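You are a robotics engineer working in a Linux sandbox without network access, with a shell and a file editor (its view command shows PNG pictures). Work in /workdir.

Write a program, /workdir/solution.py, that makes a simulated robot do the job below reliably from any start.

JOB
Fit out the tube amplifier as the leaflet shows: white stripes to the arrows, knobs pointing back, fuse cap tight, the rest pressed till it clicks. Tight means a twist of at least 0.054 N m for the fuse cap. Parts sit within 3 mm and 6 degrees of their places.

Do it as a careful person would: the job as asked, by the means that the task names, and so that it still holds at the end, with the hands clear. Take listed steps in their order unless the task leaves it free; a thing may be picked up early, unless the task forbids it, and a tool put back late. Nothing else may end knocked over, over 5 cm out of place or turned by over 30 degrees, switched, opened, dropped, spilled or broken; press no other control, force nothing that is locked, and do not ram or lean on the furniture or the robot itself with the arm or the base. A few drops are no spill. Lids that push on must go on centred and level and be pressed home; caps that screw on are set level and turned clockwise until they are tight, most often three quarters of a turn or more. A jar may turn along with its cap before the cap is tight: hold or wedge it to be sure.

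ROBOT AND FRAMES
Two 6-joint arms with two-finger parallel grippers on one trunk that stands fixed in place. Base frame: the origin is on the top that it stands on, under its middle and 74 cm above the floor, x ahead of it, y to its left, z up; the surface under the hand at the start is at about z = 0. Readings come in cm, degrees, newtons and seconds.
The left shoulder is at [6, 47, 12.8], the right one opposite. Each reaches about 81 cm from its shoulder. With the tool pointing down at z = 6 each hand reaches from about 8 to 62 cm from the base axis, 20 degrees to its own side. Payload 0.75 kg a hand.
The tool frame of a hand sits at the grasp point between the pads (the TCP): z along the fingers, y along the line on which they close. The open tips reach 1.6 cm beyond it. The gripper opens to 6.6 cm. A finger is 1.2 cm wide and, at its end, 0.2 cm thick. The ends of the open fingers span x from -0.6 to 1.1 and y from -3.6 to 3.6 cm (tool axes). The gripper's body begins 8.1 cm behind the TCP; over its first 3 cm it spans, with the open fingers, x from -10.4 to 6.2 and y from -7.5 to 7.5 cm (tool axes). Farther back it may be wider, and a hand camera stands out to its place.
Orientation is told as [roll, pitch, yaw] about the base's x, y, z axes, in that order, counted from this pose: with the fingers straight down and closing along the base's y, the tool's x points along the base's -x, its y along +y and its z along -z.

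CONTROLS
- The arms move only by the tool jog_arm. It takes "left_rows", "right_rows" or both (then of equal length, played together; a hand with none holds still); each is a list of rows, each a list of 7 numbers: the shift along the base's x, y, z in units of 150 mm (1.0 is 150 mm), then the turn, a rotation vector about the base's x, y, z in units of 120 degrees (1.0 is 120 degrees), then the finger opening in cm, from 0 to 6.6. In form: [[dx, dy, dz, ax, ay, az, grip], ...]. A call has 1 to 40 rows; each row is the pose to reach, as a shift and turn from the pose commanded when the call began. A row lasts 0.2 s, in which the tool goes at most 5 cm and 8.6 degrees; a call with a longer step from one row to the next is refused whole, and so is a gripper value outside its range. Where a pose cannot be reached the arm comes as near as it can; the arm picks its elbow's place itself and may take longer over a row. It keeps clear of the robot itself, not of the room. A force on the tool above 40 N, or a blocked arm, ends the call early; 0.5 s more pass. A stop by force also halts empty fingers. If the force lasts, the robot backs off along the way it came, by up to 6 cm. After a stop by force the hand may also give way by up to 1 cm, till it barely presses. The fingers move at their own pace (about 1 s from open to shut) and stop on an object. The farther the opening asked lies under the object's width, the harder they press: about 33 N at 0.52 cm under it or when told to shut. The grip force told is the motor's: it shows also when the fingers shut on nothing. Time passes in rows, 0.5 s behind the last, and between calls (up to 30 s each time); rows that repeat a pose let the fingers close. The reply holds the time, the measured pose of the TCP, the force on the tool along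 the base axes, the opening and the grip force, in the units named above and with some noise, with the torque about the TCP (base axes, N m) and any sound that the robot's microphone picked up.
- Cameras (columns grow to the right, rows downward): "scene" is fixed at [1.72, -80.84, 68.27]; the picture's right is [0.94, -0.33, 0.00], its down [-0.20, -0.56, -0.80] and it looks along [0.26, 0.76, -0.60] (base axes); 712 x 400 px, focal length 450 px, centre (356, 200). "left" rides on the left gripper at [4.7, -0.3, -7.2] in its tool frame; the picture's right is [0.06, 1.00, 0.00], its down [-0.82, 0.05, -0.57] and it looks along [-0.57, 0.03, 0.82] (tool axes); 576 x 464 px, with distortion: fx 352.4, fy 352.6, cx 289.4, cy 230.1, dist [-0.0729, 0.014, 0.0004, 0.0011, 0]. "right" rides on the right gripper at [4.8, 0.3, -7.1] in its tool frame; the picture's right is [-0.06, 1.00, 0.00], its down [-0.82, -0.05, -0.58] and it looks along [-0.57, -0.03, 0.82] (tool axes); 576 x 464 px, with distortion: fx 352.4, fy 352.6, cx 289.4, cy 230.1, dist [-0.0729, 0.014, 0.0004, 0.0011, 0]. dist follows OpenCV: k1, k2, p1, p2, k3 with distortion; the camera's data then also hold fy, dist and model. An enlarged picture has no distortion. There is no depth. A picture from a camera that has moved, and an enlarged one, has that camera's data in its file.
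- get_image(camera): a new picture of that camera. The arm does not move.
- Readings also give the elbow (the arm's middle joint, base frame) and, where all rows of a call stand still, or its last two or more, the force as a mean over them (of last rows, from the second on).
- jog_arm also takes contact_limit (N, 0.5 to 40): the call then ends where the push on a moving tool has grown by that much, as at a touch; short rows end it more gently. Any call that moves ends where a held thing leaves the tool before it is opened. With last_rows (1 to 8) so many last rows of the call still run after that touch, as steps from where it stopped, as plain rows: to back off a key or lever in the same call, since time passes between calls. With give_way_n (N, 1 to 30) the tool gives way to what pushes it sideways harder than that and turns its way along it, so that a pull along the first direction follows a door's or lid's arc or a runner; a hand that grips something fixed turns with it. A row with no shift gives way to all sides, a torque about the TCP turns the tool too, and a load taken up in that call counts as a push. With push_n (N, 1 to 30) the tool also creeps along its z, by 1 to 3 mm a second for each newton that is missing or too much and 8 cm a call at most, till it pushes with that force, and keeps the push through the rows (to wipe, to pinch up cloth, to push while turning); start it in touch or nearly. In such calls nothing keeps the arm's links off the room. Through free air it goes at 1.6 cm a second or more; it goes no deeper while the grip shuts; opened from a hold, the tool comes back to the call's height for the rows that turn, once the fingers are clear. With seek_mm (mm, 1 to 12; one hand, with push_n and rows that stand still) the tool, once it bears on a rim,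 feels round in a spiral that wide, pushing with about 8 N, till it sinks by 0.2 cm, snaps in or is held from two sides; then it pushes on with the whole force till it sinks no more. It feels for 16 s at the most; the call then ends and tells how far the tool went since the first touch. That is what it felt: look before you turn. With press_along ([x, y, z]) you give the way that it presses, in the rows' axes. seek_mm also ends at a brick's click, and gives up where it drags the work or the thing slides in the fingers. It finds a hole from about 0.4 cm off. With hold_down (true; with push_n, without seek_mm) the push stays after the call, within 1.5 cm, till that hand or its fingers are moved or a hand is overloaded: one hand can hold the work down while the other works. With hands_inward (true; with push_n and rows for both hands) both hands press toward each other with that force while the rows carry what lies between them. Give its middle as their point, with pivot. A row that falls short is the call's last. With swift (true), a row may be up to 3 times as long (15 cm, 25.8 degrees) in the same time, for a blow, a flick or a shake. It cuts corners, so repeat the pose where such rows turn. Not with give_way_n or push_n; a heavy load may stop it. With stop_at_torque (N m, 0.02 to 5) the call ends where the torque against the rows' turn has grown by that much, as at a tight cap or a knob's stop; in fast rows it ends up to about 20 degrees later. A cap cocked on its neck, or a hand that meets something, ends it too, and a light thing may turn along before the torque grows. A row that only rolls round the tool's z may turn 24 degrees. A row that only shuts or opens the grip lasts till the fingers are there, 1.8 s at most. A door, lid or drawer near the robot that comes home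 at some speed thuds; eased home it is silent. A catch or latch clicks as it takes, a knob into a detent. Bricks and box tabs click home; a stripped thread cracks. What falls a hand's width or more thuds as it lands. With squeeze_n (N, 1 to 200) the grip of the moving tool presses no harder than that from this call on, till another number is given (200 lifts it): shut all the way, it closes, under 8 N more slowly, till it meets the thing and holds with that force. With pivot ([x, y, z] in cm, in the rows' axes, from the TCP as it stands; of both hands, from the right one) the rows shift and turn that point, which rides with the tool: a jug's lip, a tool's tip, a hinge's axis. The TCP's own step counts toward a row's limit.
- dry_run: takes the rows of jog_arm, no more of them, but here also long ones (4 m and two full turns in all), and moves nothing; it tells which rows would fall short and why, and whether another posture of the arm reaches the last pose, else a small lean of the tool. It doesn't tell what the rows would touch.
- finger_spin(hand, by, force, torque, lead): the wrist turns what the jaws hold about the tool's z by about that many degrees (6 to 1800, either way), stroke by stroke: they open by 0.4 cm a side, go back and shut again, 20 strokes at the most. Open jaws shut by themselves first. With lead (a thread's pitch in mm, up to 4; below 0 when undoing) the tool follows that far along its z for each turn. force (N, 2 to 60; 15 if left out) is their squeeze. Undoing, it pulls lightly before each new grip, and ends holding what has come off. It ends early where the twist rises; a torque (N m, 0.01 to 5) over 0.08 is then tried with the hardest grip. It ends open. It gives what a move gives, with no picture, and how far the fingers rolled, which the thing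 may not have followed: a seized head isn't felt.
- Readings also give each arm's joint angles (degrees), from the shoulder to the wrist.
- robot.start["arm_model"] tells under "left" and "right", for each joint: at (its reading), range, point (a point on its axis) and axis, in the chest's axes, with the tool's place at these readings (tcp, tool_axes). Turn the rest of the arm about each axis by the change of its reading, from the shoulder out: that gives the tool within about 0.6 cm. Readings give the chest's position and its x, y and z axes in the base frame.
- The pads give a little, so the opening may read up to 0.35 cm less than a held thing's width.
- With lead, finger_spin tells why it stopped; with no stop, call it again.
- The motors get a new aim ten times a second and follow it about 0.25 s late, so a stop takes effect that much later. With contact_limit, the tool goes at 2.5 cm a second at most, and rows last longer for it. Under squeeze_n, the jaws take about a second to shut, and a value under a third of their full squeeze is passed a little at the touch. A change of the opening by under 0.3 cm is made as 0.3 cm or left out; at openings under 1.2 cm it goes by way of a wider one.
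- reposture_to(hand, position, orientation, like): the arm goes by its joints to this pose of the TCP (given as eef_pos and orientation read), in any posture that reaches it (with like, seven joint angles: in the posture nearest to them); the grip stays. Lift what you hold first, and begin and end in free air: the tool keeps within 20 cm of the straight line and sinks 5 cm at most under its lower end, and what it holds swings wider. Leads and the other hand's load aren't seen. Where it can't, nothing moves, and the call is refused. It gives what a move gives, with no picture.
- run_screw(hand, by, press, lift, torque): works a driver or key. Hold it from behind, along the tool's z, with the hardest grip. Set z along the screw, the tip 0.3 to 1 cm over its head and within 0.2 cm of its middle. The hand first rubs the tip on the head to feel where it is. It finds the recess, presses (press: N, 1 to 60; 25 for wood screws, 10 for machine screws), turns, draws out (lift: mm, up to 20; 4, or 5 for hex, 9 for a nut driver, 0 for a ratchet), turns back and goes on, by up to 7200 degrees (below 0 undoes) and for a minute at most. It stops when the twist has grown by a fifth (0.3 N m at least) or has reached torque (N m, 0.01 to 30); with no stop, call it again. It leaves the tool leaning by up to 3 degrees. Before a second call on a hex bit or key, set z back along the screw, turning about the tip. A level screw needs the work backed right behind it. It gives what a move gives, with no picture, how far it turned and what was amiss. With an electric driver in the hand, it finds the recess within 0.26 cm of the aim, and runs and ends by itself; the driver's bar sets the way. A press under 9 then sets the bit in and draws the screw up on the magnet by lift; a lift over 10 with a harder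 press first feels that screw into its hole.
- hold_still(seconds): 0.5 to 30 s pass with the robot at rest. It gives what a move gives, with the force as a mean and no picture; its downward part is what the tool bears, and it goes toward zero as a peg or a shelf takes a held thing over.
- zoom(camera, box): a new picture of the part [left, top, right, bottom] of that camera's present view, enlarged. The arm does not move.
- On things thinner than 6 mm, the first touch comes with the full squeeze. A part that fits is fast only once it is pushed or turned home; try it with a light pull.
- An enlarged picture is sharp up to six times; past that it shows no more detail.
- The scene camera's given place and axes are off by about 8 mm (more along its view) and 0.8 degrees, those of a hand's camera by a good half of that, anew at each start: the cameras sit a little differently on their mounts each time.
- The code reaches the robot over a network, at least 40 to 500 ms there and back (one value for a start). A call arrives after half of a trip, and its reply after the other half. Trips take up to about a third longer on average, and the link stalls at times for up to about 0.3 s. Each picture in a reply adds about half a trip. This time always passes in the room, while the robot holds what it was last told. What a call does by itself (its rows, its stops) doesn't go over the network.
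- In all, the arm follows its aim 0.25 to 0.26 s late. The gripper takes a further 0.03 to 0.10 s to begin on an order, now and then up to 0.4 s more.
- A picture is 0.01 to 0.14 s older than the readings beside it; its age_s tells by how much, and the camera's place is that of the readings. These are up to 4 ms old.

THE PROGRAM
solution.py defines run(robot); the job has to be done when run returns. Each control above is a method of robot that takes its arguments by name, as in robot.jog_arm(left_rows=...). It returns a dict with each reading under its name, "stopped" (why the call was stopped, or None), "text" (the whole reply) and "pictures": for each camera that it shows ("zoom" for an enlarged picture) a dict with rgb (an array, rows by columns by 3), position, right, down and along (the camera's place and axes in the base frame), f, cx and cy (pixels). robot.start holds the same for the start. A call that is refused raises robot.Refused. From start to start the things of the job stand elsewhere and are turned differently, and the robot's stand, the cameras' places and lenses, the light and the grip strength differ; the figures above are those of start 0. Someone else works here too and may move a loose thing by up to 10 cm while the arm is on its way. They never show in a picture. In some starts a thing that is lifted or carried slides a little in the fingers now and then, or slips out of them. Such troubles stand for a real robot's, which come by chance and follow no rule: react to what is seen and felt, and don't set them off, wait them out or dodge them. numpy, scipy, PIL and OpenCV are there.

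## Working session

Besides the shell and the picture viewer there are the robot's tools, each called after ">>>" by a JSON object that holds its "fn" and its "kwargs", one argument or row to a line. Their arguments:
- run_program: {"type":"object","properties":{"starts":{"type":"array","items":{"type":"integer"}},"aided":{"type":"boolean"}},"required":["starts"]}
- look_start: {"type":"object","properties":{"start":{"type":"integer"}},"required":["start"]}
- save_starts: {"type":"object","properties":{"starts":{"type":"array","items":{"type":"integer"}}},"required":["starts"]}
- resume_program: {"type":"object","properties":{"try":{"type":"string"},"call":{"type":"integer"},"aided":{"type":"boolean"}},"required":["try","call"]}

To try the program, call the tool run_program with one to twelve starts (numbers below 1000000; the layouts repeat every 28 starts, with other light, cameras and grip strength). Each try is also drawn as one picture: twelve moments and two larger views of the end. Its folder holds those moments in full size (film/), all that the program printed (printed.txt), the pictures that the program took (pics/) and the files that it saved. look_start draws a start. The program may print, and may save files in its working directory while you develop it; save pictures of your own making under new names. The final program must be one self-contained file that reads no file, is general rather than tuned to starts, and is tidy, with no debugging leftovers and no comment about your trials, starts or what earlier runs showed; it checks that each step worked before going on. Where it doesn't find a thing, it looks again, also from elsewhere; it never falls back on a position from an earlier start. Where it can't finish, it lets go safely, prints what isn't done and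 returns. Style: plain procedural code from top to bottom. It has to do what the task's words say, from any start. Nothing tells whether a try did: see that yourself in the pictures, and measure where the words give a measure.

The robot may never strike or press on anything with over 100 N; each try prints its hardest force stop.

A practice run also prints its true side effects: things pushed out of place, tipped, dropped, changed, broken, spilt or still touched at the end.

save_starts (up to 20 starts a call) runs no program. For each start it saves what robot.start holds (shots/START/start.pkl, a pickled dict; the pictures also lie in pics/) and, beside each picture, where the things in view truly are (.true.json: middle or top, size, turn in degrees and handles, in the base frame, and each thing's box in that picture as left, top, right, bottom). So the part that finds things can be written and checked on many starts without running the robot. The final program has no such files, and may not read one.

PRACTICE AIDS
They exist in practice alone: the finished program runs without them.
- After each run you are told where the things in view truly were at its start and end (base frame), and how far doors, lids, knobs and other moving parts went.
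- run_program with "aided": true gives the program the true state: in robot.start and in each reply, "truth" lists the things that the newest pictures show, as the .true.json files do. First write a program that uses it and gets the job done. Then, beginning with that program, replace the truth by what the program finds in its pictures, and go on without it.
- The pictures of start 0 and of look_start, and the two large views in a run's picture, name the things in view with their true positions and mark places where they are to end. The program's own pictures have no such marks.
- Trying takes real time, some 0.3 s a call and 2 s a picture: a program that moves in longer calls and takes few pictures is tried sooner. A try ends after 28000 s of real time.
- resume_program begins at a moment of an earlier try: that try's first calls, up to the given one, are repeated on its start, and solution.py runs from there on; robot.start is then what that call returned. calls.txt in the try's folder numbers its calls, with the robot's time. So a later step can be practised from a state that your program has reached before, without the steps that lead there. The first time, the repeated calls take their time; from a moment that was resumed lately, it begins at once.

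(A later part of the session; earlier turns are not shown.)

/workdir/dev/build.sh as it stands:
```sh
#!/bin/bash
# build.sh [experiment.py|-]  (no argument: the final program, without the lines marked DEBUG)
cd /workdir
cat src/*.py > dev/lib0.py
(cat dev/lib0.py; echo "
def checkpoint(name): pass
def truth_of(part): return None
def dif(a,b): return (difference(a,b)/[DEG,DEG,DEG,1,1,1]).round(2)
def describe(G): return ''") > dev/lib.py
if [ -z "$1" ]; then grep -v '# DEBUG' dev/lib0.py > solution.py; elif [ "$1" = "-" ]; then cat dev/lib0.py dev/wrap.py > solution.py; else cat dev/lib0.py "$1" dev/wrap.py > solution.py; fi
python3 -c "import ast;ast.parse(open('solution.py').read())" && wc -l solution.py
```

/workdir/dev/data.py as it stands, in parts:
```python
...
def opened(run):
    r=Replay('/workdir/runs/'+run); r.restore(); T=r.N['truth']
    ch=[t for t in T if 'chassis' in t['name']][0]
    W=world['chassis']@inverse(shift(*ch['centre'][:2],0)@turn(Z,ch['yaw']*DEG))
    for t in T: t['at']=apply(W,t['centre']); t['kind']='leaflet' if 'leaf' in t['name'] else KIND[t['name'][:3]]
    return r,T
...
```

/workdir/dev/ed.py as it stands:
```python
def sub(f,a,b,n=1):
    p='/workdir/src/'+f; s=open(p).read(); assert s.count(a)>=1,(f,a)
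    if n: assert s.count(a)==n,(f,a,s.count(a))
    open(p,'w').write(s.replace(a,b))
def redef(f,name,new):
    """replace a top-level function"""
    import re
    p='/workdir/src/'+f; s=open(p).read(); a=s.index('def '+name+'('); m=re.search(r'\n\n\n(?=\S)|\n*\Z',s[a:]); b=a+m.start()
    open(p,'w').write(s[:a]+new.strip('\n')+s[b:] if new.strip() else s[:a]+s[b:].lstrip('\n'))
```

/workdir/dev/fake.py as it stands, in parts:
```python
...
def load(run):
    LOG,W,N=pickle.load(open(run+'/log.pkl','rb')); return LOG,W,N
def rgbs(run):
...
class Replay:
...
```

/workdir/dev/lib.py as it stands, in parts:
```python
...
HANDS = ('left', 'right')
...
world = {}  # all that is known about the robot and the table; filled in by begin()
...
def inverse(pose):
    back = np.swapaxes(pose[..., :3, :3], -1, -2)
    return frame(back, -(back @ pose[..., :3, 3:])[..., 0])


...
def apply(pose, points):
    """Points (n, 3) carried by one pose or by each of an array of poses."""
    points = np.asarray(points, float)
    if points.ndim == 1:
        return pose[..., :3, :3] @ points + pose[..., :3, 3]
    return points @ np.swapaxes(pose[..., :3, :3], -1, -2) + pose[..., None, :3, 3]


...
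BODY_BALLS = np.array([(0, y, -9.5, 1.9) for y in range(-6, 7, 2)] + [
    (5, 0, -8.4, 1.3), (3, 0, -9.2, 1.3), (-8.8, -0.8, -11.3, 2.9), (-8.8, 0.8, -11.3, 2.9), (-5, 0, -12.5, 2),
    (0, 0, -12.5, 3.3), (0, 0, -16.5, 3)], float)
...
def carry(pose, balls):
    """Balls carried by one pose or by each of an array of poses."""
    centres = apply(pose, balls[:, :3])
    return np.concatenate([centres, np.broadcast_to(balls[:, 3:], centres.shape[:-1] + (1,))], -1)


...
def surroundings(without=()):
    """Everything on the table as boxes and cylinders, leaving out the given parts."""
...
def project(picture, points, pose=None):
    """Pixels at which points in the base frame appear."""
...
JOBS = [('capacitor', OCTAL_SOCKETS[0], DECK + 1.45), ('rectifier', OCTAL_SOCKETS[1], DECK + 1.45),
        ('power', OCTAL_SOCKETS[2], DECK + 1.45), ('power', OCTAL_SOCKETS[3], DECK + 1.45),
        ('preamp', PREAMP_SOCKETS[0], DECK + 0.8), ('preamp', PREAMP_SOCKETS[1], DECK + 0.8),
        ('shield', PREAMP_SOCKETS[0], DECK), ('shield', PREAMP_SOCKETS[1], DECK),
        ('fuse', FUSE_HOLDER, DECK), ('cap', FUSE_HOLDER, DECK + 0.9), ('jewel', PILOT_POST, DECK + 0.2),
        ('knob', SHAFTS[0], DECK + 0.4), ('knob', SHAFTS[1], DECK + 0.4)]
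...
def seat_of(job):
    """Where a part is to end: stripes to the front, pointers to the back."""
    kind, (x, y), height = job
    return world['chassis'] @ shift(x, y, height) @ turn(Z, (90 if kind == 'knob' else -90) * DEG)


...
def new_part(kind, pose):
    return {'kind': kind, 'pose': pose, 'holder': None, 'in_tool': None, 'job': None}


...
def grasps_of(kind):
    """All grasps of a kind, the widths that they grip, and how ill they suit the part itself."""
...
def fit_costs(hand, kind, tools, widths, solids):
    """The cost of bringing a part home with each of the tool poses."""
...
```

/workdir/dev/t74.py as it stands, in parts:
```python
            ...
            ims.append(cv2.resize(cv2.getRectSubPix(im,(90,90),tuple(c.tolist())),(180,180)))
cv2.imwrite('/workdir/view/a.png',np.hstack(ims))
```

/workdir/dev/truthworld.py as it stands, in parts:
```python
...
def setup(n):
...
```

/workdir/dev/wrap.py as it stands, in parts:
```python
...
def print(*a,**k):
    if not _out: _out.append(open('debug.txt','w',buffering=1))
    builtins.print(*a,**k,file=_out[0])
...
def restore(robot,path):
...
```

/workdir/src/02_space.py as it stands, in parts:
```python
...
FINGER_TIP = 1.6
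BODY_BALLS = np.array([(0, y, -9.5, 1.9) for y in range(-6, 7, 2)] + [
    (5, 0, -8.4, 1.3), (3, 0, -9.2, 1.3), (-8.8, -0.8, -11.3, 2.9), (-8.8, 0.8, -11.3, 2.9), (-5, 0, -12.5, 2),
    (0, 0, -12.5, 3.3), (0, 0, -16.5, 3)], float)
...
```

```bash
cd /workdir; for s in 110 107 102; do echo "#### $s"; grep -v "^checkpoint\|^left \[\|^right \[\|rest fit\|relook\|hover\|dab\|^   [0-9]" runs/044_start$s/debug.txt | cut -c1-170 | head -62 | awk 'NR<=4 || NR>12'; done
```

```text
#### 110
calibrated on 24 pictures to 0.22 px
  chassis [16, 17, 13, 11] [ 0.    0.    0.02 -0.   -0.    0.  ]
== cap
  pick right h2.0/t0/a225 1.2 0.7
  twist [0.04 0.08 0.05 0.03 0.04 0.02 0.08 0.01] [0.18 5.97] [ 0.09  0.05 -0.05] t0 y29
  twist [0.06 0.   0.04 0.02 0.07 0.19] [0.27 2.83] [ 0.09  0.05 -0.05] t0 y-61
  twist [0.04 0.19] [0.19 4.08] [ 0.09  0.05 -0.05] t0 y-61
  stands 0.83 [ 0.24  0.81  0.    0.02  0.   -0.09] [0.05 0.05 0.04] t0 y-61
  chassis [15, 17, 13, 12] [ 0.    0.   -0.    0.01 -0.    0.  ]
== knob
  pick right h1.4/t0/a15 1.2 0.9
  held 0.83 0.8 [ 0.55 -0.31  0.51  0.01  0.01  0.02] [ 0.14  0.1  -0.  ] t0 y-81
  [396 jog_arm] None heard: snap
  stands 0.85 [ 0.7   0.6  -0.52  0.02 -0.    0.05] [ 0.13  0.08 -0.05] t0 y-83
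  stands 0.83 [ 0.39  0.2   9.45 -0.03  0.    0.03] [ 0.18  0.07 -0.03] t0 y-83
  set right right h1.4/t0/a300 [-0.8 -6.8  0.8] [ 0.18  0.07 -0.03] t0 y-83
  stands 0.84 [1.08 0.65 9.5  0.   0.02 0.02] [ 0.14  0.07 -0.02] t0 y-83
  set right right h1.4/t0/a120 [ 0.2 -2.4 -0.7] [ 0.14  0.07 -0.02] t0 y-83
  stands 0.83 [ 0.68  1.37 10.02 -0.01  0.01  0.01] [ 0.15  0.07 -0.01] t0 y-83
== knob
  pick right h1.4/t0/a330 1.2 0.9
  held 0.85 0.7 [-0.3  -0.65  0.11 -0.    0.04 -0.  ] [ 0.15 -0.01  0.04] t0 y-106
  [502 jog_arm] None heard: snap
  stands 0.82 [-0.56 -0.16 -0.13  0.03  0.02  0.04] [ 0.07  0.04 -0.04] t0 y-107
  stands 0.83 [ -0.39   0.01 -15.02  -0.01   0.07   0.08] [ 0.1  -0.   -0.08] t0 y-107
  set right right h1.4/t0/a105 [-0.8  4.1  0.9] [ 0.1  -0.   -0.08] t0 y-107
  stands 0.83 [ -0.96  -0.95 -14.47   0.04   0.05   0.06] [ 0.08  0.01 -0.06] t0 y-107
  set right right h1.4/t0/a330 [1.2 5.8 0.6] [ 0.08  0.01 -0.06] t0 y-107
  stands 0.83 [ -0.9   -0.42 -15.06   0.03   0.05   0.06] [ 0.08  0.01 -0.06] t0 y-107
== capacitor
  pick left h2.0/t90/a270 1.2 3.7
  held 0.77 None [ 1.28  0.26  0.5   0.02 -0.07 -0.05] [ 0.11  0.13 -0.02] t68 y111
  pass right h5.6/t0/a0 3.0 [19.  3. 18.]
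  held 0.84 -3.3 [ 0.36  0.12 -0.13  0.13  0.06  0.1 ] [ 0.03  0.06 -0.06] t1 y-96
  [641 jog_arm] None heard: snap
  set right right h5.6/t0/a285 [-2.7 -6.3  2.7] [0.16 0.33 0.1 ] t4 y-93
  stands 0.83 [-0.02  1.68  1.08  0.02 -0.02  0.  ] [0.05 0.04 0.1 ] t2 y-91
  set right right h5.6/t0/a105 [1.1 2.7 1.4] [-0.05  0.04  0.1 ] t0 y-92
  stands 0.83 [ 0.49 -0.32  0.   -0.04 -0.    0.02] [0.11 0.06 0.08] t1 y-92
  set right right h5.6/t0/a15 [-1.6 -1.3 -0.1] [0.11 0.16 0.08] t1 y-92
  stands 0.83 [-0.82  0.43  0.04 -0.03 -0.01  0.02] [0.06 0.09 0.08] t1 y-92
== power
  pick left h1.0/t90/a0 1.2 3.3
  [740 jog_arm] stopped in row 6 (left hand): the held thing left the tool; the commanded pose is now the measured one 
Traceback (most recent call last):
  File "solution.py", line 2467, in run
    try: _main(Proxy(robot))
         ~~~~~^^^^^^^^^^^^^^
  File "solution.py", line 2403, in experiment
    world.update(clicked=False,tried=[],misses=[]); do_job(job)
                                                    ~~~~~~^^^^^
  File "solution.py", line 2309, in do_job
    make_fast(next((part for part in world['parts'] if part['job'] == job), None) or put_in(job))
                                                                                     ~~~~~~^^^^^
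#### 107
calibrated on 25 pictures to 0.27 px
  chassis [15, 15, 20, 17] [0.   0.   0.01 0.   0.   0.  ]
== cap
  pick right h2.0/t0/a90 1.2 0.6
  twist [0.03 0.01 0.04 0.09 0.07 0.03 0.05 0.1 ] [0.32 5.32] [-0.    0.18 -0.05] t0 y-124
  twist [ 0.03 -0.    0.07  0.11  0.04  0.18] [0.8  8.69] [-0.    0.18 -0.05] t0 y164
  twist [0.19] [0.06 1.57] [-0.    0.18 -0.05] t0 y164
  stands 0.79 [ 0.4  -0.28 -0.    0.04  0.01 -0.03] [-0.04  0.18 -0.02] t0 y164
  chassis [15, 15, 14, 16] [ 0.    0.   -0.03 -0.   -0.    0.  ]
== knob
  pick right h1.4/t15/a195 1.2 1.1
  held 0.83 0.6 [ 0.46 -1.63 -0.19  0.    0.03 -0.04] [0.15 0.2  0.09] t2 y-80
  [401 jog_arm] None heard: snap
  stands 0.82 [-0.62 -0.7   0.57  0.02  0.01  0.01] [ 0.13  0.16 -0.01] t0 y-81
  stands 0.83 [-0.57 -0.71 10.48  0.    0.02  0.05] [ 0.14  0.16 -0.05] t0 y-81
  set right left h1.4/t0/a135 [-1.3  0.8 -0.3] [ 0.14  0.16 -0.05] t0 y-81
  stands 0.82 [-0.47 -1.03 10.91  0.02 -0.    0.03] [ 0.13  0.18 -0.03] t0 y-81
  set right left h1.4/t0/a330 [-1.7  3.   0.6] [ 0.13  0.18 -0.03] t0 y-81
  stands 0.81 [-0.59 -0.9  10.82  0.   -0.    0.02] [ 0.15  0.17 -0.02] t0 y-81
== knob
  pick left h1.4/t15/a105 1.2 1.1
  held 0.76 0.5 [ 2.02  0.72 -0.3  -0.03  0.04  0.07] [ 0.13  0.12 -0.05] t0 y-106
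  [504 jog_arm] None heard: snap
  stands 0.81 [-0.43 -0.75  1.67  0.01  0.01  0.04] [ 0.11  0.17 -0.04] t0 y-105
  stands 0.78 [ -0.67  -0.65 -13.07   0.02  -0.03   0.01] [ 0.09  0.2  -0.01] t0 y-105
  set right left h1.4/t0/a315 [-0.1  2.3  0.5] [ 0.09  0.2  -0.01] t0 y-105
  stands 0.81 [ -0.84  -0.85 -13.08   0.04  -0.     0.02] [ 0.08  0.17 -0.02] t0 y-105
  set right left h1.4/t0/a165 [-1.2  3.6  0.4] [ 0.08  0.17 -0.02] t0 y-105
  stands 0.81 [ -0.52  -0.73 -13.36   0.03   0.     0.02] [ 0.08  0.17 -0.02] t0 y-105
== capacitor
  pick left h2.0/t90/a240 1.2 3.5
  held 0.74 None [-0.04  0.03  0.37  0.06 -0.06 -0.05] [-0.02  0.2   0.07] t64 y-176
  pass right h5.6/t0/a330 3.0 [22. 11. 18.]
  held 0.86 -0.5 [-0.05  0.07  0.1  -0.09  0.03 -0.02] [0.15 0.1  0.  ] t0 y-92
  [628 jog_arm] None heard: snap
  set right right h5.6/t0/a285 [-4.6 -6.9 -0.1] [0.08 0.31 0.  ] t3 y-92
  stands 0.82 [-0.71  1.2   0.    0.   -0.03  0.08] [ 0.11  0.11 -0.08] t1 y-91
  set right right h5.6/t0/a120 [4.4 3.7 0.1] [ 0.01  0.11 -0.08] t1 y-91
  stands 0.82 [-0.13  0.52  0.   -0.02 -0.01  0.08] [ 0.07  0.12 -0.08] t1 y-91
  set right right h4.4/t0/a15 [ 3.   3.5 -0.3] [ 0.07  0.12 -0.08] t1 y-91
  stands 0.83 [-0.81 -0.29 -0.   -0.02 -0.01  0.11] [ 0.11  0.08 -0.11] t1 y-91
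== power
  pick left h1.0/t90/a270 1.2 3.6
  held 0.66 None [ 0.82  0.75  0.32 -0.13  0.24  0.1 ] [-0.03  0.24  0.02] t56 y127
  pass right h6.2/t15/a15 3.0 [24. -6. 17.]
  held 0.72 -11.6 [ 0.09 -0.08  0.13 -0.04 -0.    0.1 ] [ 0.08  0.13 -0.03] t1 y-102
  [776 jog_arm] None heard: snap
  set right left h6.2/t0/a180 [ 10.6 -19.1  -0.8] [ 0.1   0.09 -0.05] t0 y-92
  stands 0.69 [-0.75 -0.06  0.02 -0.   -0.02  0.03] [ 0.1   0.07 -0.08] t0 y-92
  top left 0 0.3
  [823 jog_arm] stopped in row 4 (left hand): the force on the tool passed its limit at 40 N (the readings are from after the stop); the commanded pose is now the measure
  stands 0.69 [-0.95 -0.1  -0.5   0.03 -0.03  0.02] [ 0.08  0.06 -0.07] t0 y-92
  top left 0 0.4
  [851 jog_arm] stopped in row 4 (left hand): the force on the tool passed its limit at 40 N (the readings are from after the stop); the commanded pose is now the measure
#### 102
calibrated on 24 pictures to 0.69 px
  chassis [16, 15, 17, 14] [ 0.    0.   -0.04 -0.01 -0.    0.  ]
== cap
  pick right h2.0/t0/a345 1.2 0.6
  twist [0.05 0.05 0.06 0.04 0.04 0.04 0.07 0.02] [0.08 3.35] [ 0.1   0.12 -0.05] t0 y109
  twist [0.04 0.01 0.06 0.02 0.21] [0.07 4.31] [ 0.1   0.12 -0.05] t0 y31
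  twist [0.14 0.24] [0.14 2.86] [ 0.1   0.12 -0.05] t0 y31
  stands 0.83 [ 1.71 -0.21  0.   -0.    0.19 -0.08] [ 0.11 -0.03  0.03] t0 y31
  chassis [17, 15, 14, 8] [0.   0.   0.02 0.02 0.   0.  ]
== knob
  pick right h1.4/t0/a120 1.2 0.9
  held 0.86 -0.1 [-0.85 -0.66 -0.61  0.01  0.05  0.  ] [ 0.17  0.03 -0.05] t0 y-78
  [393 jog_arm] None heard: snap
  stands 0.85 [ 0.42 -1.07 -1.33 -0.08  0.07  0.08] [ 0.16  0.05 -0.08] t0 y-78
  stands 0.85 [ 0.6  -0.88  9.75 -0.07  0.07  0.08] [ 0.15  0.06 -0.08] t0 y-78
  set right right h1.4/t0/a210 [-0.9 -3.9  1.3] [ 0.15  0.06 -0.08] t0 y-78
  stands 0.85 [ 0.4  -0.72  8.94 -0.07  0.06  0.1 ] [ 0.15  0.07 -0.1 ] t0 y-78
  set right right h1.4/t0/a30 [-2.1 -4.4  0.4] [ 0.15  0.07 -0.1 ] t0 y-78
  stands 0.85 [ 0.27 -0.73  9.18 -0.07  0.07  0.08] [ 0.15  0.05 -0.08] t0 y-78
== knob
  pick right h1.4/t15/a210 1.2 1.1
  held 0.72 0.6 [-0.41  1.15  0.15 -0.06 -0.02 -0.19] [0.15 0.08 0.06] t1 y-103
  [496 jog_arm] None heard: snap
  stands 0.83 [-0.46  0.41 -0.72  0.01  0.04  0.06] [ 0.08  0.07 -0.06] t0 y-104
  stands 0.82 [ -0.65   0.61 -15.52  -0.03   0.04   0.06] [ 0.11  0.07 -0.06] t0 y-104
  set right left h1.4/t0/a60 [0.2 1.8 0.6] [ 0.11  0.07 -0.06] t0 y-104
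  stands 0.83 [ -0.65   0.68 -15.87   0.01   0.06   0.05] [ 0.08  0.05 -0.05] t0 y-104
  set right left h1.4/t0/a225 [-0.5  6.2  0.9] [ 0.08  0.05 -0.05] t0 y-104
  stands 0.83 [ -0.69   0.37 -15.76   0.     0.06   0.07] [ 0.09  0.04 -0.07] t0 y-104
== capacitor
  pick left h2.0/t90/a270 1.2 3.8
  held 0.78 2.6 [ 0.33 -0.11 -0.49 -0.    0.01  0.1 ] [ 0.15  0.04 -0.06] t38 y78
  pass right h5.6/t0/a180 3.0 [32.  5. 17.]
  held 0.85 -1.6 [-0.19 -0.14 -0.04 -0.02 -0.03  0.01] [0.15 0.06 0.02] t1 y-92
  [624 jog_arm] None heard: snap
  set right right h5.6/t0/a105 [-2.7 -5.7  0.2] [0.22 0.28 0.  ] t3 y-92
  stands 0.85 [-1.67  1.35  0.    0.03  0.04  0.1 ] [ 0.12  0.16 -0.1 ] t2 y-91
  set right right h4.4/t0/a270 [2.4 2.8 1. ] [ 0.02  0.06 -0.1 ] t0 y-91
  stands 0.84 [-0.26  0.1  -0.   -0.03 -0.01  0.07] [ 0.15  0.18 -0.07] t0 y-91
  set right right h5.6/t0/a0 [3.4 2.8 0.5] [ 0.15  0.08 -0.07] t1 y-91
  stands 0.85 [ 1.02 -0.41 -0.   -0.01 -0.02  0.1 ] [ 0.15  0.16 -0.1 ] t1 y-91
== power
  pick left h1.1/t105/a105 1.2 3.9
  held 0.64 None [-0.73 -0.33 -0.86 -0.09  0.15  0.23] [ 0.12 -0.07 -0.14] t43 y91
  pass right h6.2/t0/a180 2.8 [39. -5. 16.]
  held 0.67 0.5 [ 0.05  1.53  0.06 -0.09  0.02 -0.06] [ 0.09  0.08 -0.05] t1 y-88
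  [763 jog_arm] None heard: snap
  set right right h6.2/t0/a180 [ -7.2 -18.   -0.7] [ 0.1   0.11 -0.05] t0 y-89
  stands 0.67 [-0.55 -0.39  0.61  0.03  0.03  0.02] [ 0.1   0.04 -0.07] t0 y-89
  top right 0 0.2
  stands 0.68 [-0.31  0.41 -0.36 -0.01  0.03  0.08] [ 0.09  0.06 -0.13] t0 y-89
  top right 0 0.3
  [829 jog_arm] stopped in row 4 (right hand): the force on the tool passed its limit at 41 N (the readings are from after the stop); the commanded pose is now the measur
  stands 0.68 [-0.22  0.07  0.18  0.01  0.04  0.05] [ 0.09  0.05 -0.1 ] t0 y-89
```

```bash
cd /workdir/dev; cat data.py | head -40; cat > t79.py <<'E'
from data import *
import pickle
run=sys.argv[1]; r=Replay('/workdir/runs/'+run); r.restore()
LOG,W,N=pickle.load(open('/workdir/runs/'+run+'/log.pkl','rb'))
tiles=[]
for d,call,cam,tool in N['views']:
    p=dict(r.LOG[call][2]['pictures']['left']); img=cv2.imread(r.F[call]); img=cv2.resize(img,None,fx=2,fy=2,interpolation=cv2.INTER_CUBIC)
    B=carry(tool,BODY_BALLS); px=project(p,B[:,:3],cam); z=apply(inverse(cam),B[:,:3])[:,2]
    for (u,v),b,zz in zip(px,B,z): cv2.circle(img,(int(2*u),int(2*v)),int(2*352*b[3]/zz),(0,255,0),1)
    c=np.array(list(itertools.product((-2.75,2.75),(-7.6,7.6),(-8.1,-11.1))))
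    q=project(p,apply(tool,c),cam)*2
    for i in range(8):
        for j in range(i):
            if (c[i]!=c[j]).sum()==1: cv2.line(img,tuple(q[i].astype(int)),tuple(q[j].astype(int)),(0,0,255),1)
    cv2.putText(img,str(d),(290,200),0,1,(255,255,0),2)
    tiles.append(img[150:780,260:900])
while len(tiles)<6: tiles.append(0*tiles[0])
cv2.imwrite('/workdir/view/a.png',np.vstack([np.hstack(tiles[:3]),np.hstack(tiles[3:6])]))
E
rm -f ../view/a.png; OMP_NUM_THREADS=1 python3 t79.py 044_start107
```

```text
from fake import *
RUNS=['013_start0','013_start3']+['014_start%d'%n for n in (1,4,6,9,11,12,21,22,24)]
KIND={'fil':'capacitor','bro':'rectifier','bla':'power','sma':'preamp','tub':'shield','fus':'cap','pil':'jewel','poi':'knob','gla':'fuse','dri':'block','amp':'amp'}
def opened(run):
    r=Replay('/workdir/runs/'+run); r.restore(); T=r.N['truth']
    ch=[t for t in T if 'chassis' in t['name']][0]
    W=world['chassis']@inverse(shift(*ch['centre'][:2],0)@turn(Z,ch['yaw']*DEG))
    for t in T: t['at']=apply(W,t['centre']); t['kind']='leaflet' if 'leaf' in t['name'] else KIND[t['name'][:3]]
    return r,T
def at_checkpoint(run,name):
    """Replay of a (possibly resumed) run, with the world of a checkpoint; gives replay, LOG index of the checkpoint"""
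    r=Replay('/workdir/runs/'+run); n,W=pickle.load(open(f'/workdir/runs/{run}/cp_{name}.pkl','rb'))
    world.clear(); world.update(W); world.update(robot=r,marks=deck_marks(draw_deck()),passes={},grasps={})
    for h in HANDS: world[h]['lens']['rgb']=np.zeros((464,576,3),np.uint8)
    world.setdefault('clicks',0); world.setdefault('tried',[])
    for p in world['parts']: p.setdefault('width',0)
    total=len(open(f'/workdir/runs/{run}/calls.txt').read().strip().split('\n')); base=total-(len(r.LOG)-1)
    return r,n-base
```

View /workdir/view/a.png

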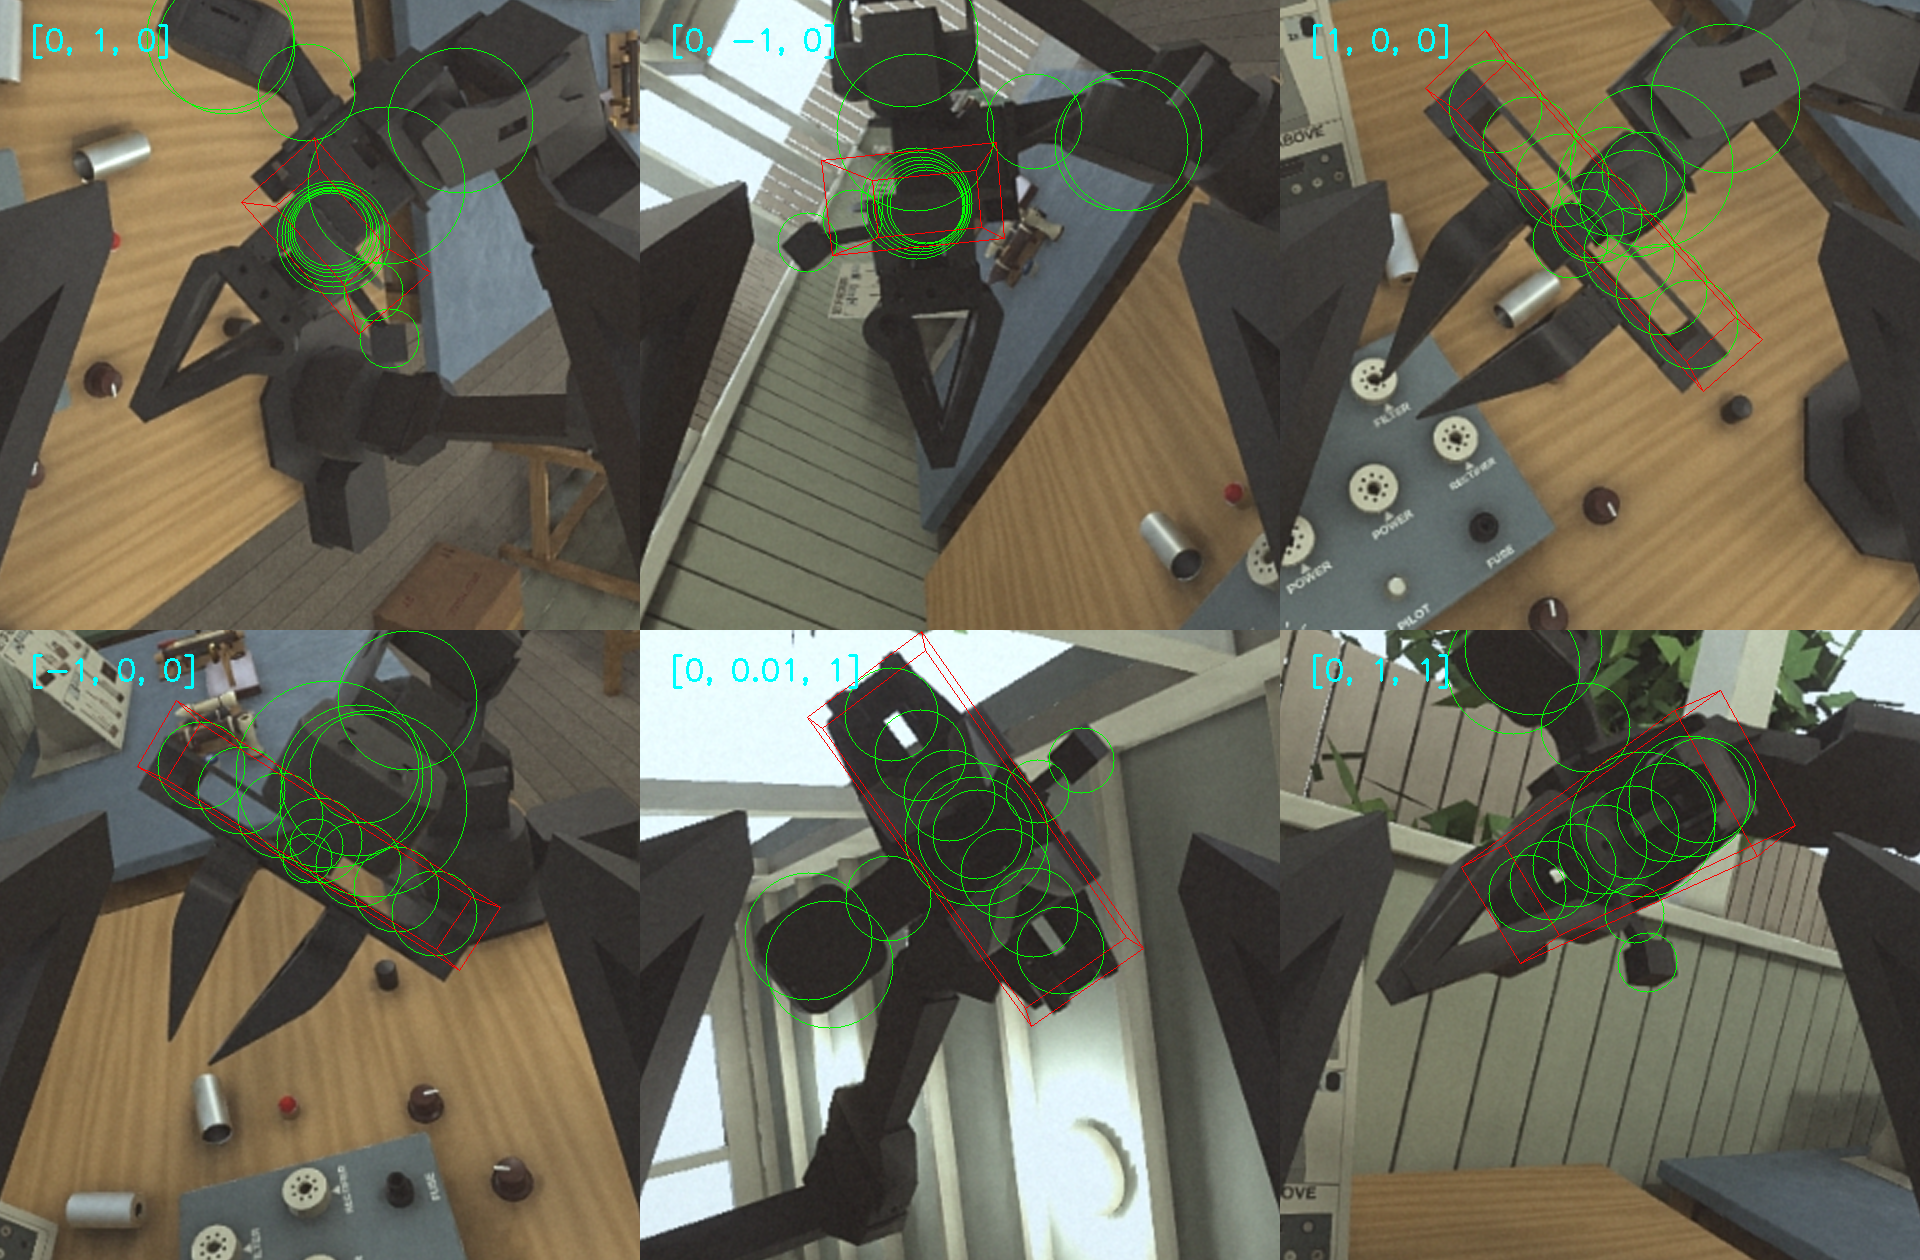

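```bash
cd /workdir/dev; cat > t80.py <<'E'
from data import *
import pickle
tiles=[]
for run in ('044_start107','044_start102'):
    r=Replay('/workdir/runs/'+run); r.restore()
    LOG,W,N=pickle.load(open('/workdir/runs/'+run+'/log.pkl','rb')); row=[]
    for d,call,cam,tool in N['views'][:5]:
        p=dict(r.LOG[call][2]['pictures']['left']); img=cv2.imread(r.F[call]); S=22
        a,b=np.meshgrid(np.arange(-9*S,9*S)/S,np.arange(-9*S,9*S)/S)
        if d[1] in(1,-1): P=np.stack([a,0*a+7.3*d[1],b-10],-1)
        elif d[0]: P=np.stack([0*a+2.4*d[0],a,b-10],-1)
        else: P=np.stack([a,b,0*a-8],-1)
        uv=project(p,apply(tool,P.reshape(-1,3)),cam).reshape(*a.shape,2).astype(np.float32)
        t=cv2.remap(img,uv[...,0],uv[...,1],cv2.INTER_CUBIC); t=(255*(t/255.)**0.55).astype(np.uint8)
        for k in range(0,18*S,S):
            for m in range(0,18*S,S): t[k:k+2,m:m+2]=(0,0,255) if (k==9*S or m==9*S) else (0,255,0)
        row.append(t)
    tiles.append(np.hstack(row))
cv2.imwrite('/workdir/view/a.png',np.vstack(tiles))
E
rm -f ../view/a.png; OMP_NUM_THREADS=1 python3 t80.py
```

```text
(no output)
```

View /workdir/view/a.png

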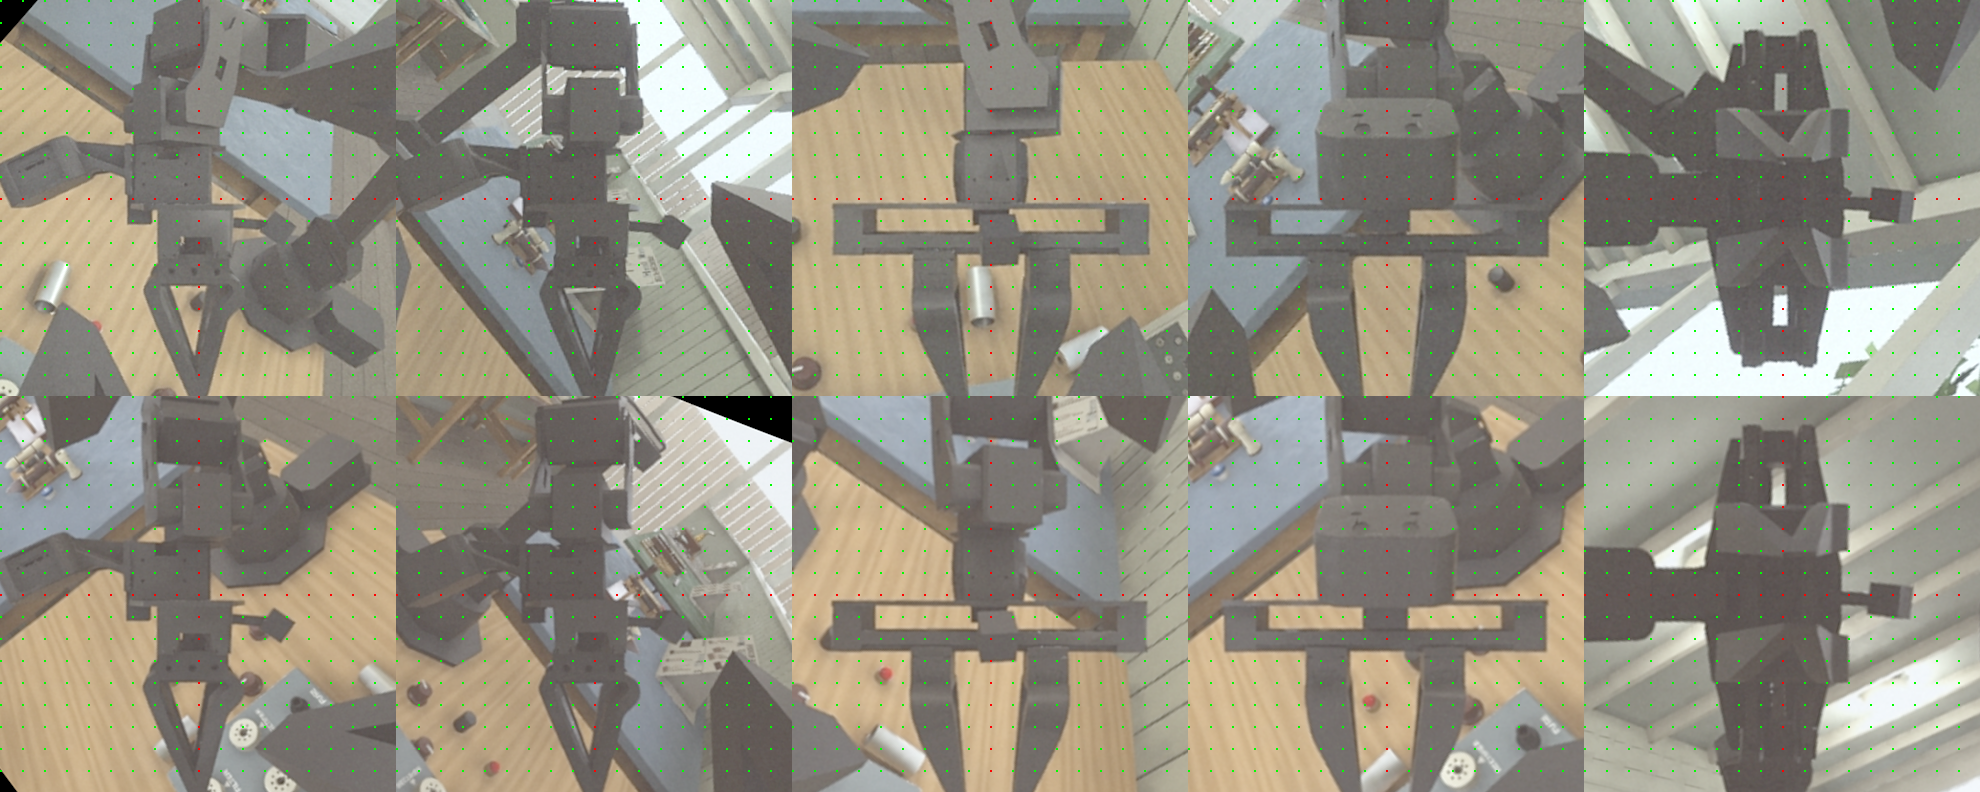

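```bash
cd /workdir/dev; python3 - <<'E'
from ed import *
sub('02_space.py',"""BODY_BALLS = np.array([(0, y, -9.5, 1.9) for y in range(-6, 7, 2)] + [
""","""RAIL_BALLS = [(side * (1.4 - 0.11 * abs(y)) - 0.15, y, -8.7, 1.5) for side in (-1, 1) for y in np.linspace(-6.3, 6.3, 7)]
BODY_BALLS = np.array(RAIL_BALLS + [(x, y, -8.05, 0.8) for x in (-1.25, 0.95) for y in (-6.85, 6.85)] + [
""")
E
./build.sh - ; cat t41.py; cat t76.py
```

```text
2475 solution.py
from truthworld import *
for n in range(28):
    setup(n); out=[]; any_={h:0 for h in HANDS}
    for job in JOBS:
        k=job[0]; L=[p for p in world['parts'] if p['kind']==k and not p['job']]
        if not L: continue
        c=[best_pick(k,p['pose'],surroundings([p]),any_) for p in L]; i=int(np.argmin([x[0] for x in c])); p=L[i]; c=c[i]
        if c[0]>2.5: out.append(f"{k}:{c[0]:.1f}@{apply(p['pose'],middle_of(k)).round()} w{c[3]:.1f} gap{clearance(c[1],joints_for(c[1],p['pose']@c[2])[0],surroundings([p]),c[3]+c[4],other=False):.2f}")
        p.update(job=job,pose=seat_of(job))
    if out: print(n,' '.join(out),flush=True)
from truthworld import *
for n in range(28):
    setup(n); world['parts']=[dict(new_part(j[0],seat_of(j)),job=j) for j in JOBS[:10]]; part=world['parts'][-1]; out=[]
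    for h in HANDS:
        s=free_stroke(h,part,part['pose']); out.append(f"{len(s):2d} {(s[0,:5]/DEG).round() if len(s) else ''}")
    print(n,*out)
```

```bash
cd /workdir/dev; (OMP_NUM_THREADS=1 timeout 550 python3 t41.py > /tmp/t41.txt 2>&1 &) ; OMP_NUM_THREADS=1 python3 t76.py | awk '{printf "%s; ", $0}' | sed 's/\[[^]]*\]//g' | tr -s ' '; echo; cat > t81.py <<'E'
from truthworld import *
# least cost of fitting each job with all earlier parts in place
for n in range(0,28):
    setup(n); world['parts']=[]; out=[]
    for job in JOBS:
        k=job[0]; g,w,m=grasps_of(k); c=min((fit_costs(h,k,seat_of(job)@g,w,surroundings())+m).min() for h in HANDS)
        out.append('%.1f'%c); world['parts'].append(dict(new_part(k,seat_of(job)),job=job))
    print(n,*out,flush=True)
E
OMP_NUM_THREADS=1 timeout 500 python3 t81.py | tr '\n' ';'; sleep 20; cat /tmp/t41.txt
```

```text
0 0 12 ; 1 0 12 ; 2 0 12 ; 3 12 5 ; 4 0 13 ; 5 0 12 ; 6 0 12 ; 7 0 12 ; 8 12 12 ; 9 13 13 ; 10 0 12 ; 11 10 0 ; 12 0 13 ; 13 0 12 ; 14 0 12 ; 15 0 12 ; 16 0 13 ; 17 0 12 ; 18 0 12 ; 19 7 0 ; 20 12 0 ; 21 0 12 ; 22 13 5 ; 23 0 13 ; 24 0 12 ; 25 12 12 ; 26 0 12 ; 27 0 12 ; 
0 0.1 0.1 0.1 0.2 0.1 0.3 0.4 0.4 0.7 0.4 0.6 0.3 0.3;1 0.1 0.1 0.1 0.2 0.1 0.3 0.4 0.4 0.7 0.4 0.6 0.3 0.3;2 0.1 0.1 0.1 0.2 0.1 0.3 0.4 0.5 0.7 0.4 0.6 0.3 0.3;3 0.1 0.1 0.1 0.2 0.1 0.3 0.5 0.4 0.7 0.5 0.6 0.5 0.3;4 0.1 0.1 0.2 0.2 0.1 0.3 0.4 0.4 0.7 0.4 0.6 0.3 0.3;5 0.1 0.1 0.1 0.2 0.1 0.3 0.4 0.4 0.7 0.4 0.6 0.3 0.3;6 0.1 0.1 0.1 0.2 0.1 0.3 0.4 0.4 0.7 0.4 0.6 0.3 0.3;7 0.1 0.1 0.1 0.2 0.1 0.3 0.4 0.5 0.7 0.4 0.6 0.3 0.3;8 0.1 0.1 0.1 0.2 0.1 0.3 0.4 0.4 0.7 0.4 0.6 0.3 0.3;9 0.1 0.1 0.1 0.2 0.1 0.3 0.4 0.4 0.7 0.4 0.6 0.3 0.3;10 0.1 0.1 0.1 0.2 0.1 0.3 0.4 0.5 0.7 0.4 0.6 0.3 0.3;11 0.1 0.1 0.1 0.2 0.1 0.3 0.4 0.4 0.7 0.5 0.6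 0.3 0.3;12 0.1 0.1 0.1 0.2 0.1 0.3 0.4 0.5 0.7 0.4 0.6 0.3 0.3;13 0.1 0.1 0.1 0.2 0.1 0.3 0.4 0.4 0.7 0.4 0.6 0.3 0.3;14 0.1 0.1 0.1 0.2 0.1 0.3 0.4 0.4 0.7 0.4 0.6 0.3 0.3;15 0.1 0.1 0.1 0.2 0.1 0.3 0.4 0.5 0.7 0.4 0.6 0.3 0.3;16 0.1 0.1 0.1 0.2 0.1 0.3 0.4 0.4 0.7 0.4 0.6 0.3 0.3;17 0.1 0.1 0.1 0.2 0.2 0.3 0.5 0.5 0.7 0.4 0.6 0.3 0.3;18 0.1 0.1 0.1 0.2 0.1 0.3 0.4 0.4 0.7 0.4 0.6 0.3 0.3;19 0.1 0.1 0.1 0.2 0.1 0.3 0.4 0.5 0.7 0.5 0.6 0.5 0.3;20 0.1 0.1 0.1 0.2 0.1 0.3 0.4 0.4 0.7 0.4 0.6 0.3 0.3;21 0.1 0.1 0.1 0.2 0.2 0.3 0.5 0.5 0.7 0.4 0.6 0.3 0.3;22 0.1 0.1 0.2 0.2 0.6 0.7 0.8 1.0 0.7 0.4 0.6 0.5 0.3;23 0.1 0.1 0.1 0.2 0.1 0.3 0.4 0.4 0.7 0.4 0.6 0.3 0.3;24 0.1 0.1 0.1 0.2 0.1 0.3 0.4 0.4 0.7 0.4 0.6 0.3 0.3;25 0.2 0.1 0.1 0.2 0.1 0.3 0.4 0.4 0.7 0.4 0.6 0.3 0.3;26 0.1 0.1 0.1 0.2 0.1 0.3 0.4 0.4 0.7 0.4 0.6 0.3 0.3;27 0.1 0.1 0.1 0.2 0.1 0.3 0.4 0.4 0.7 0.4 0.6 0.3 0.3;1 rectifier:17.1@[37. -6.  2.] w4.3 gap0.98
2 preamp:16.6@[22. 18.  1.] w5.6 gap0.46
4 shield:16.4@[  9. -33.   1.] w6.0 gap0.89
10 preamp:5.2@[50.  6.  1.] w2.1 gap0.14
14 preamp:17.3@[22. 11.  1.] w5.6 gap0.05
15 preamp:16.5@[41.  8.  1.] w5.6 gap0.51
16 preamp:16.5@[14.  5.  1.] w5.6 gap0.61
18 preamp:16.6@[39. 16.  1.] w5.6 gap0.42
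23 power:17.2@[48.  2.  2.] w3.1 gap0.50
24 preamp:16.6@[26. 21.  1.] w5.6 gap0.38
25 capacitor:17.1@[22. 55.  2.] w3.5 gap0.47 preamp:17.4@[19. 39.  1.] w5.6 gap0.03
27 shield:2.6@[ 11. -34.   1.] w2.8 gap0.19
```

```bash
cd /workdir; for f in runs/04[0-3]*/debug.txt; do awk '/^== /{k=$2} /stands/{if(k=="knob") print}' $f | sed 's/.*stands [0-9.]* \[//; s/\].*//' | awk '{printf "%s ", $3}'; done; echo; cat src/06_parts.py | sed -n 1,60p | cut -c1-170; grep -n "def viewpoints" -A12 src/*.py
```

```text
-2.16 2.58 0.08 4.3 -0. 0.43 -1.12 0.06 2.31 3.03 0.59 -1.17 4.01 3.52 -4.57 -2.58 -3.07 6.03 -0.98 0.48 0.76 0.96 1.67 0.74 1.26 0.14 -0.51 0.6 0.71 -0.38 0.53 0.14 -8.03 -1.04 1.26 1.16 
# ---------------------------------------------------------------- the parts
# A part's frame lies in its seat, z up along its axis and x towards its white mark. Its outline runs
# from the bottom to the top as (height, radius, material of the stretch that begins there).

OCTAL_PLUG = [(-1.3, 0, None), (-1.3, 0.4, None), (-1.15, 0.98, None)]
OUTLINES = {
    'capacitor': OCTAL_PLUG + [(0, 0.98, 'black'), (0, 1.6, 'black'), (1.16, 1.6, 'blue'), (1.18, 1.73, 'blue'),
                               (6.75, 1.73, 'blue'), (7, 1.4, None), (7, 0, None)],
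    'rectifier': OCTAL_PLUG + [(0, 0.98, 'brown'), (0, 1.64, 'brown'), (2.2, 1.64, 'glass'), (2.22, 1.5, 'glass'),
                               (5.2, 2.17, 'glass'), (6.2, 2.17, 'glass'), (8.2, 1.57, 'glass'), (9.4, 1.53, 'glass'),
                               (10.15, 1.05, 'glass'), (10.6, 0, None)],
    'power': OCTAL_PLUG + [(0, 0.98, 'black'), (0, 1.64, 'black'), (1.95, 1.64, 'glass'), (1.97, 1.53, 'glass'),
                           (7.1, 1.55, 'glass'), (7.85, 1.05, 'glass'), (8.3, 0, None)],
    'preamp': [(-0.7, 0, None), (-0.7, 0.6, None), (0, 0.6, 'glass'), (0, 0.9, 'glass'), (0.2, 1.04, 'glass'),
               (3.9, 1.04, 'glass'), (4.25, 0.75, 'glass'), (4.6, 0.15, None), (4.9, 0.12, None), (4.9, 0, None)],
    'shield': [(0, 0, None), (0, 1.4, 'silver'), (6, 1.4, None), (6, 0, None)],
    'fuse': [(0, 0, 'silver'), (0, 0.3, 'silver'), (0.65, 0.31, 'glass'), (2.55, 0.31, 'silver'), (3.2, 0.3, 'silver'),
             (3.2, 0, None)],
    'cap': [(0, 0, 'black'), (0, 1.13, 'black'), (2.4, 1.13, 'black'), (2.58, 1.03, 'black'), (2.7, 0, None)],
    'jewel': [(0, 0, None), (0, 0.95, None), (1.1, 0.95, None), (1.1, 0.8, 'red'), (1.55, 0.67, 'red'), (1.83, 0.35, 'red'),
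              (1.83, 0, None)],
    'knob': [(0, 0, 'maroon'), (0, 1.59, 'maroon'), (0.2, 1.59, 'maroon'), (0.55, 1.25, 'maroon'), (1.85, 1.12, 'maroon'),
             (2, 1, 'maroon'), (2, 0, None)],
}
MARKS = {  # the white mark's middle line from (height, radius) to (height, radius), and its width
    'capacitor': ((0.25, 1.64), (0.95, 1.64), 0.4), 'rectifier': ((0.3, 1.68), (1.9, 1.68), 0.4),
    'power': ((0.3, 1.68), (1.7, 1.68), 0.4), 'knob': ((2.03, 0.45), (2.03, 1.15), 0.24),
}
JOBS = [('capacitor', OCTAL_SOCKETS[0], DECK + 1.45), ('rectifier', OCTAL_SOCKETS[1], DECK + 1.45),
        ('power', OCTAL_SOCKETS[2], DECK + 1.45), ('power', OCTAL_SOCKETS[3], DECK + 1.45),
        ('preamp', PREAMP_SOCKETS[0], DECK + 0.8), ('preamp', PREAMP_SOCKETS[1], DECK + 0.8),
        ('shield', PREAMP_SOCKETS[0], DECK), ('shield', PREAMP_SOCKETS[1], DECK),
        ('fuse', FUSE_HOLDER, DECK), ('cap', FUSE_HOLDER, DECK + 0.9), ('jewel', PILOT_POST, DECK + 0.2),
        ('knob', SHAFTS[0], DECK + 0.4), ('knob', SHAFTS[1], DECK + 0.4)]
ENTRY = {'capacitor': 1.25, 'rectifier': 1.25, 'power': 1.25, 'preamp': 0.7, 'shield': 5.7, 'fuse': 2.05, 'cap': 2.35,
         'jewel': 0.8, 'knob': 1.15}  # how high over its seat a part can first touch
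SHORT_PARTS = ('cap', 'jewel', 'knob')
BLOCK_HALF, BLOCK_TOP = (9.5, 7.2), 2.0
LEAFLET_LEAN, LEAFLET_DEPTH = 28 * DEG, 21  # it stands with its back to the wall


def outline(kind):
    """Heights and radii of the corners of a part's outline."""
    return np.array([corner[:2] for corner in OUTLINES[kind]], float).T


def radius_at(kind, height):
    heights, radii = outline(kind)
    return np.interp(height, heights + 1e-6 * np.arange(len(heights)), radii)


def middle_of(kind):
    return np.array([0, 0, outline(kind)[0][[0, -1]].mean()])


def size_of(kind):
    """Radius of the ball about the part's middle that holds it."""
    heights, radii = outline(kind)
    return np.hypot(heights - middle_of(kind)[Z], radii).max()

src/04_pictures.py:73:def viewpoints(hand, cameras, margin=2.0, other=True):
src/04_pictures.py-74-    """Those of the camera poses that the hand can take: their indices and joint positions."""
src/04_pictures.py-75-    q, ok = joints_for(hand, cameras @ inverse(world[hand]['mount']))
src/04_pictures.py-76-    index = np.flatnonzero(ok)
src/04_pictures.py-77-    index = index[clearance(hand, q[index], surroundings(), OPEN, load_of(hand), other) > margin]
src/04_pictures.py-78-    return index, q[index]
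src/04_pictures.py-79-
src/04_pictures.py-80-
src/04_pictures.py-81-def outline_mask(picture, balls, grow=0.0):
src/04_pictures.py-82-    """Pixels covered by the convex hull of some balls; those beside or behind the camera are left out."""
src/04_pictures.py-83-    pose = picture['pose']
src/04_pictures.py-84-    mask = np.zeros(picture['rgb'].shape[:2], np.uint8)
src/04_pictures.py-85-    angles = np.arange(0, 360, 30) * DEG
```

```bash
cd /workdir; for f in runs/04[0-3]*/debug.txt; do echo -n "$(echo $f | cut -c6-17) "; python3 - $f <<'E'
import sys,re,pickle,os
L=open(sys.argv[1]).read().split('\n'); k=None; out=[]
LOG,W,N=pickle.load(open(os.path.dirname(sys.argv[1])+'/log.pkl','rb'))
ch=[t for e in LOG if isinstance(e[2],dict) for t in e[2].get('truth') or [] if 'chassis' in t['name']]
for l in L:
    if l.startswith('== '): k=l.split()[1]
    if k=='knob':
        if l.startswith('  held'): out.append('h'+l.split()[2]+l.split()[-1])
        if l.startswith('     dab'): out.append('d')
        if l.startswith('  top'): out.append('top')
        if l.startswith('  stands'): out.append('S'+re.search(r'\[(.*?)\]',l).group(1).split()[2]+l.split()[-1]+' |')
print(ch[-1]['yaw'] if ch else None,*out)
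E
done
```

```text
040_start57/ -90.0
040_start58/ -89.0
040_start60/ -90.0
040_start68/ -89.0
040_start70/ -88.0 h-0.1y-89 d S-2.16y-89 | h1.7y-88 d S2.58y-87 |
040_start72/ -90.0
040_start75/ 89.0 h-2.0y88 d S0.08y90 | h-0.5y89 h3.6y-176 h-3.2y88 d S4.3y91 |
040_start78/ 178.0
040_start81/ -91.0
041_start109 -91.0 h-6.9y-95 d S-0.y-89 | h-4.0y-92 d S0.43y-87 |
041_start85/ -90.0 h-2.0y-90 d S-1.12y-88 | h0.0y-90 d hNoney-90 S0.06y-90 | top S2.31y-90 |
041_start89/ -90.0 h-7.1y-93 d S3.03y-85 | h0.5y-89 d S0.59y-90 |
041_start91/ -90.0 h0.9y-88 d S-1.17y-89 | h-6.0y-92 d S4.01y-87 |
041_start92/ -90.0
041_start93/ -90.0
041_start94/ -90.0 h-6.0y-90 d S3.52y-84 | h3.5y-90 d S-4.57y-95 |
041_start97/ -93.0 h-1.6y-94 d S-2.58y-92 |
041_start99/ -94.0 h2.7y-94 d S-3.07y-96 | h-5.6y-94 d S6.03y-88 |
042_start101 -97.0 h-0.0y-97 d S-0.98y-97 | h-0.3y-97 d S0.48y-97 |
042_start102 -89.0 h0.8y-87 d S0.76y-89 | h-0.7y-89 d S0.96y-88 |
042_start104 100.0 h-0.7y100 d S1.67y101 | h-0.4y99 d S0.74y99 |
042_start105 -92.0 h-0.4y-91 d S1.26y-92 | h-0.0y-92 d S0.14y-92 |
042_start107 -91.0
042_start108 -90.0 h-0.4y84 h1.4y-90 d S-0.51y-91 | h0.7y-89 d S0.6y-90 |
042_start110 -92.0 h-0.6y-92 d S0.71y-92 | h0.1y-92 d S-0.38y-92 |
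042_start111 -94.0 h0.7y-94 d S0.53y-94 | h-1.6y-95 d S0.14y-94 |
042_start121 -91.0 h-1.3y-91 d d d h1.7y-89 d hNoney-91 hNoney-91 h-0.6y-90 h-0.3y116 h0.9y-90 d d d h-0.3y-91 d d d h0.2y-91 d d d h0.2y-91 d d d h-0.8y-56 h4.1y-91 d S-8.03y-99 | h-4.7y-93 d S-1.04y-91 |
043_start108 -90.0 h-2.0y-96 h-0.9y-90 d S1.26y-89 | h1.5y-87 d S1.16y-89 |
043_start110 -89.0
```

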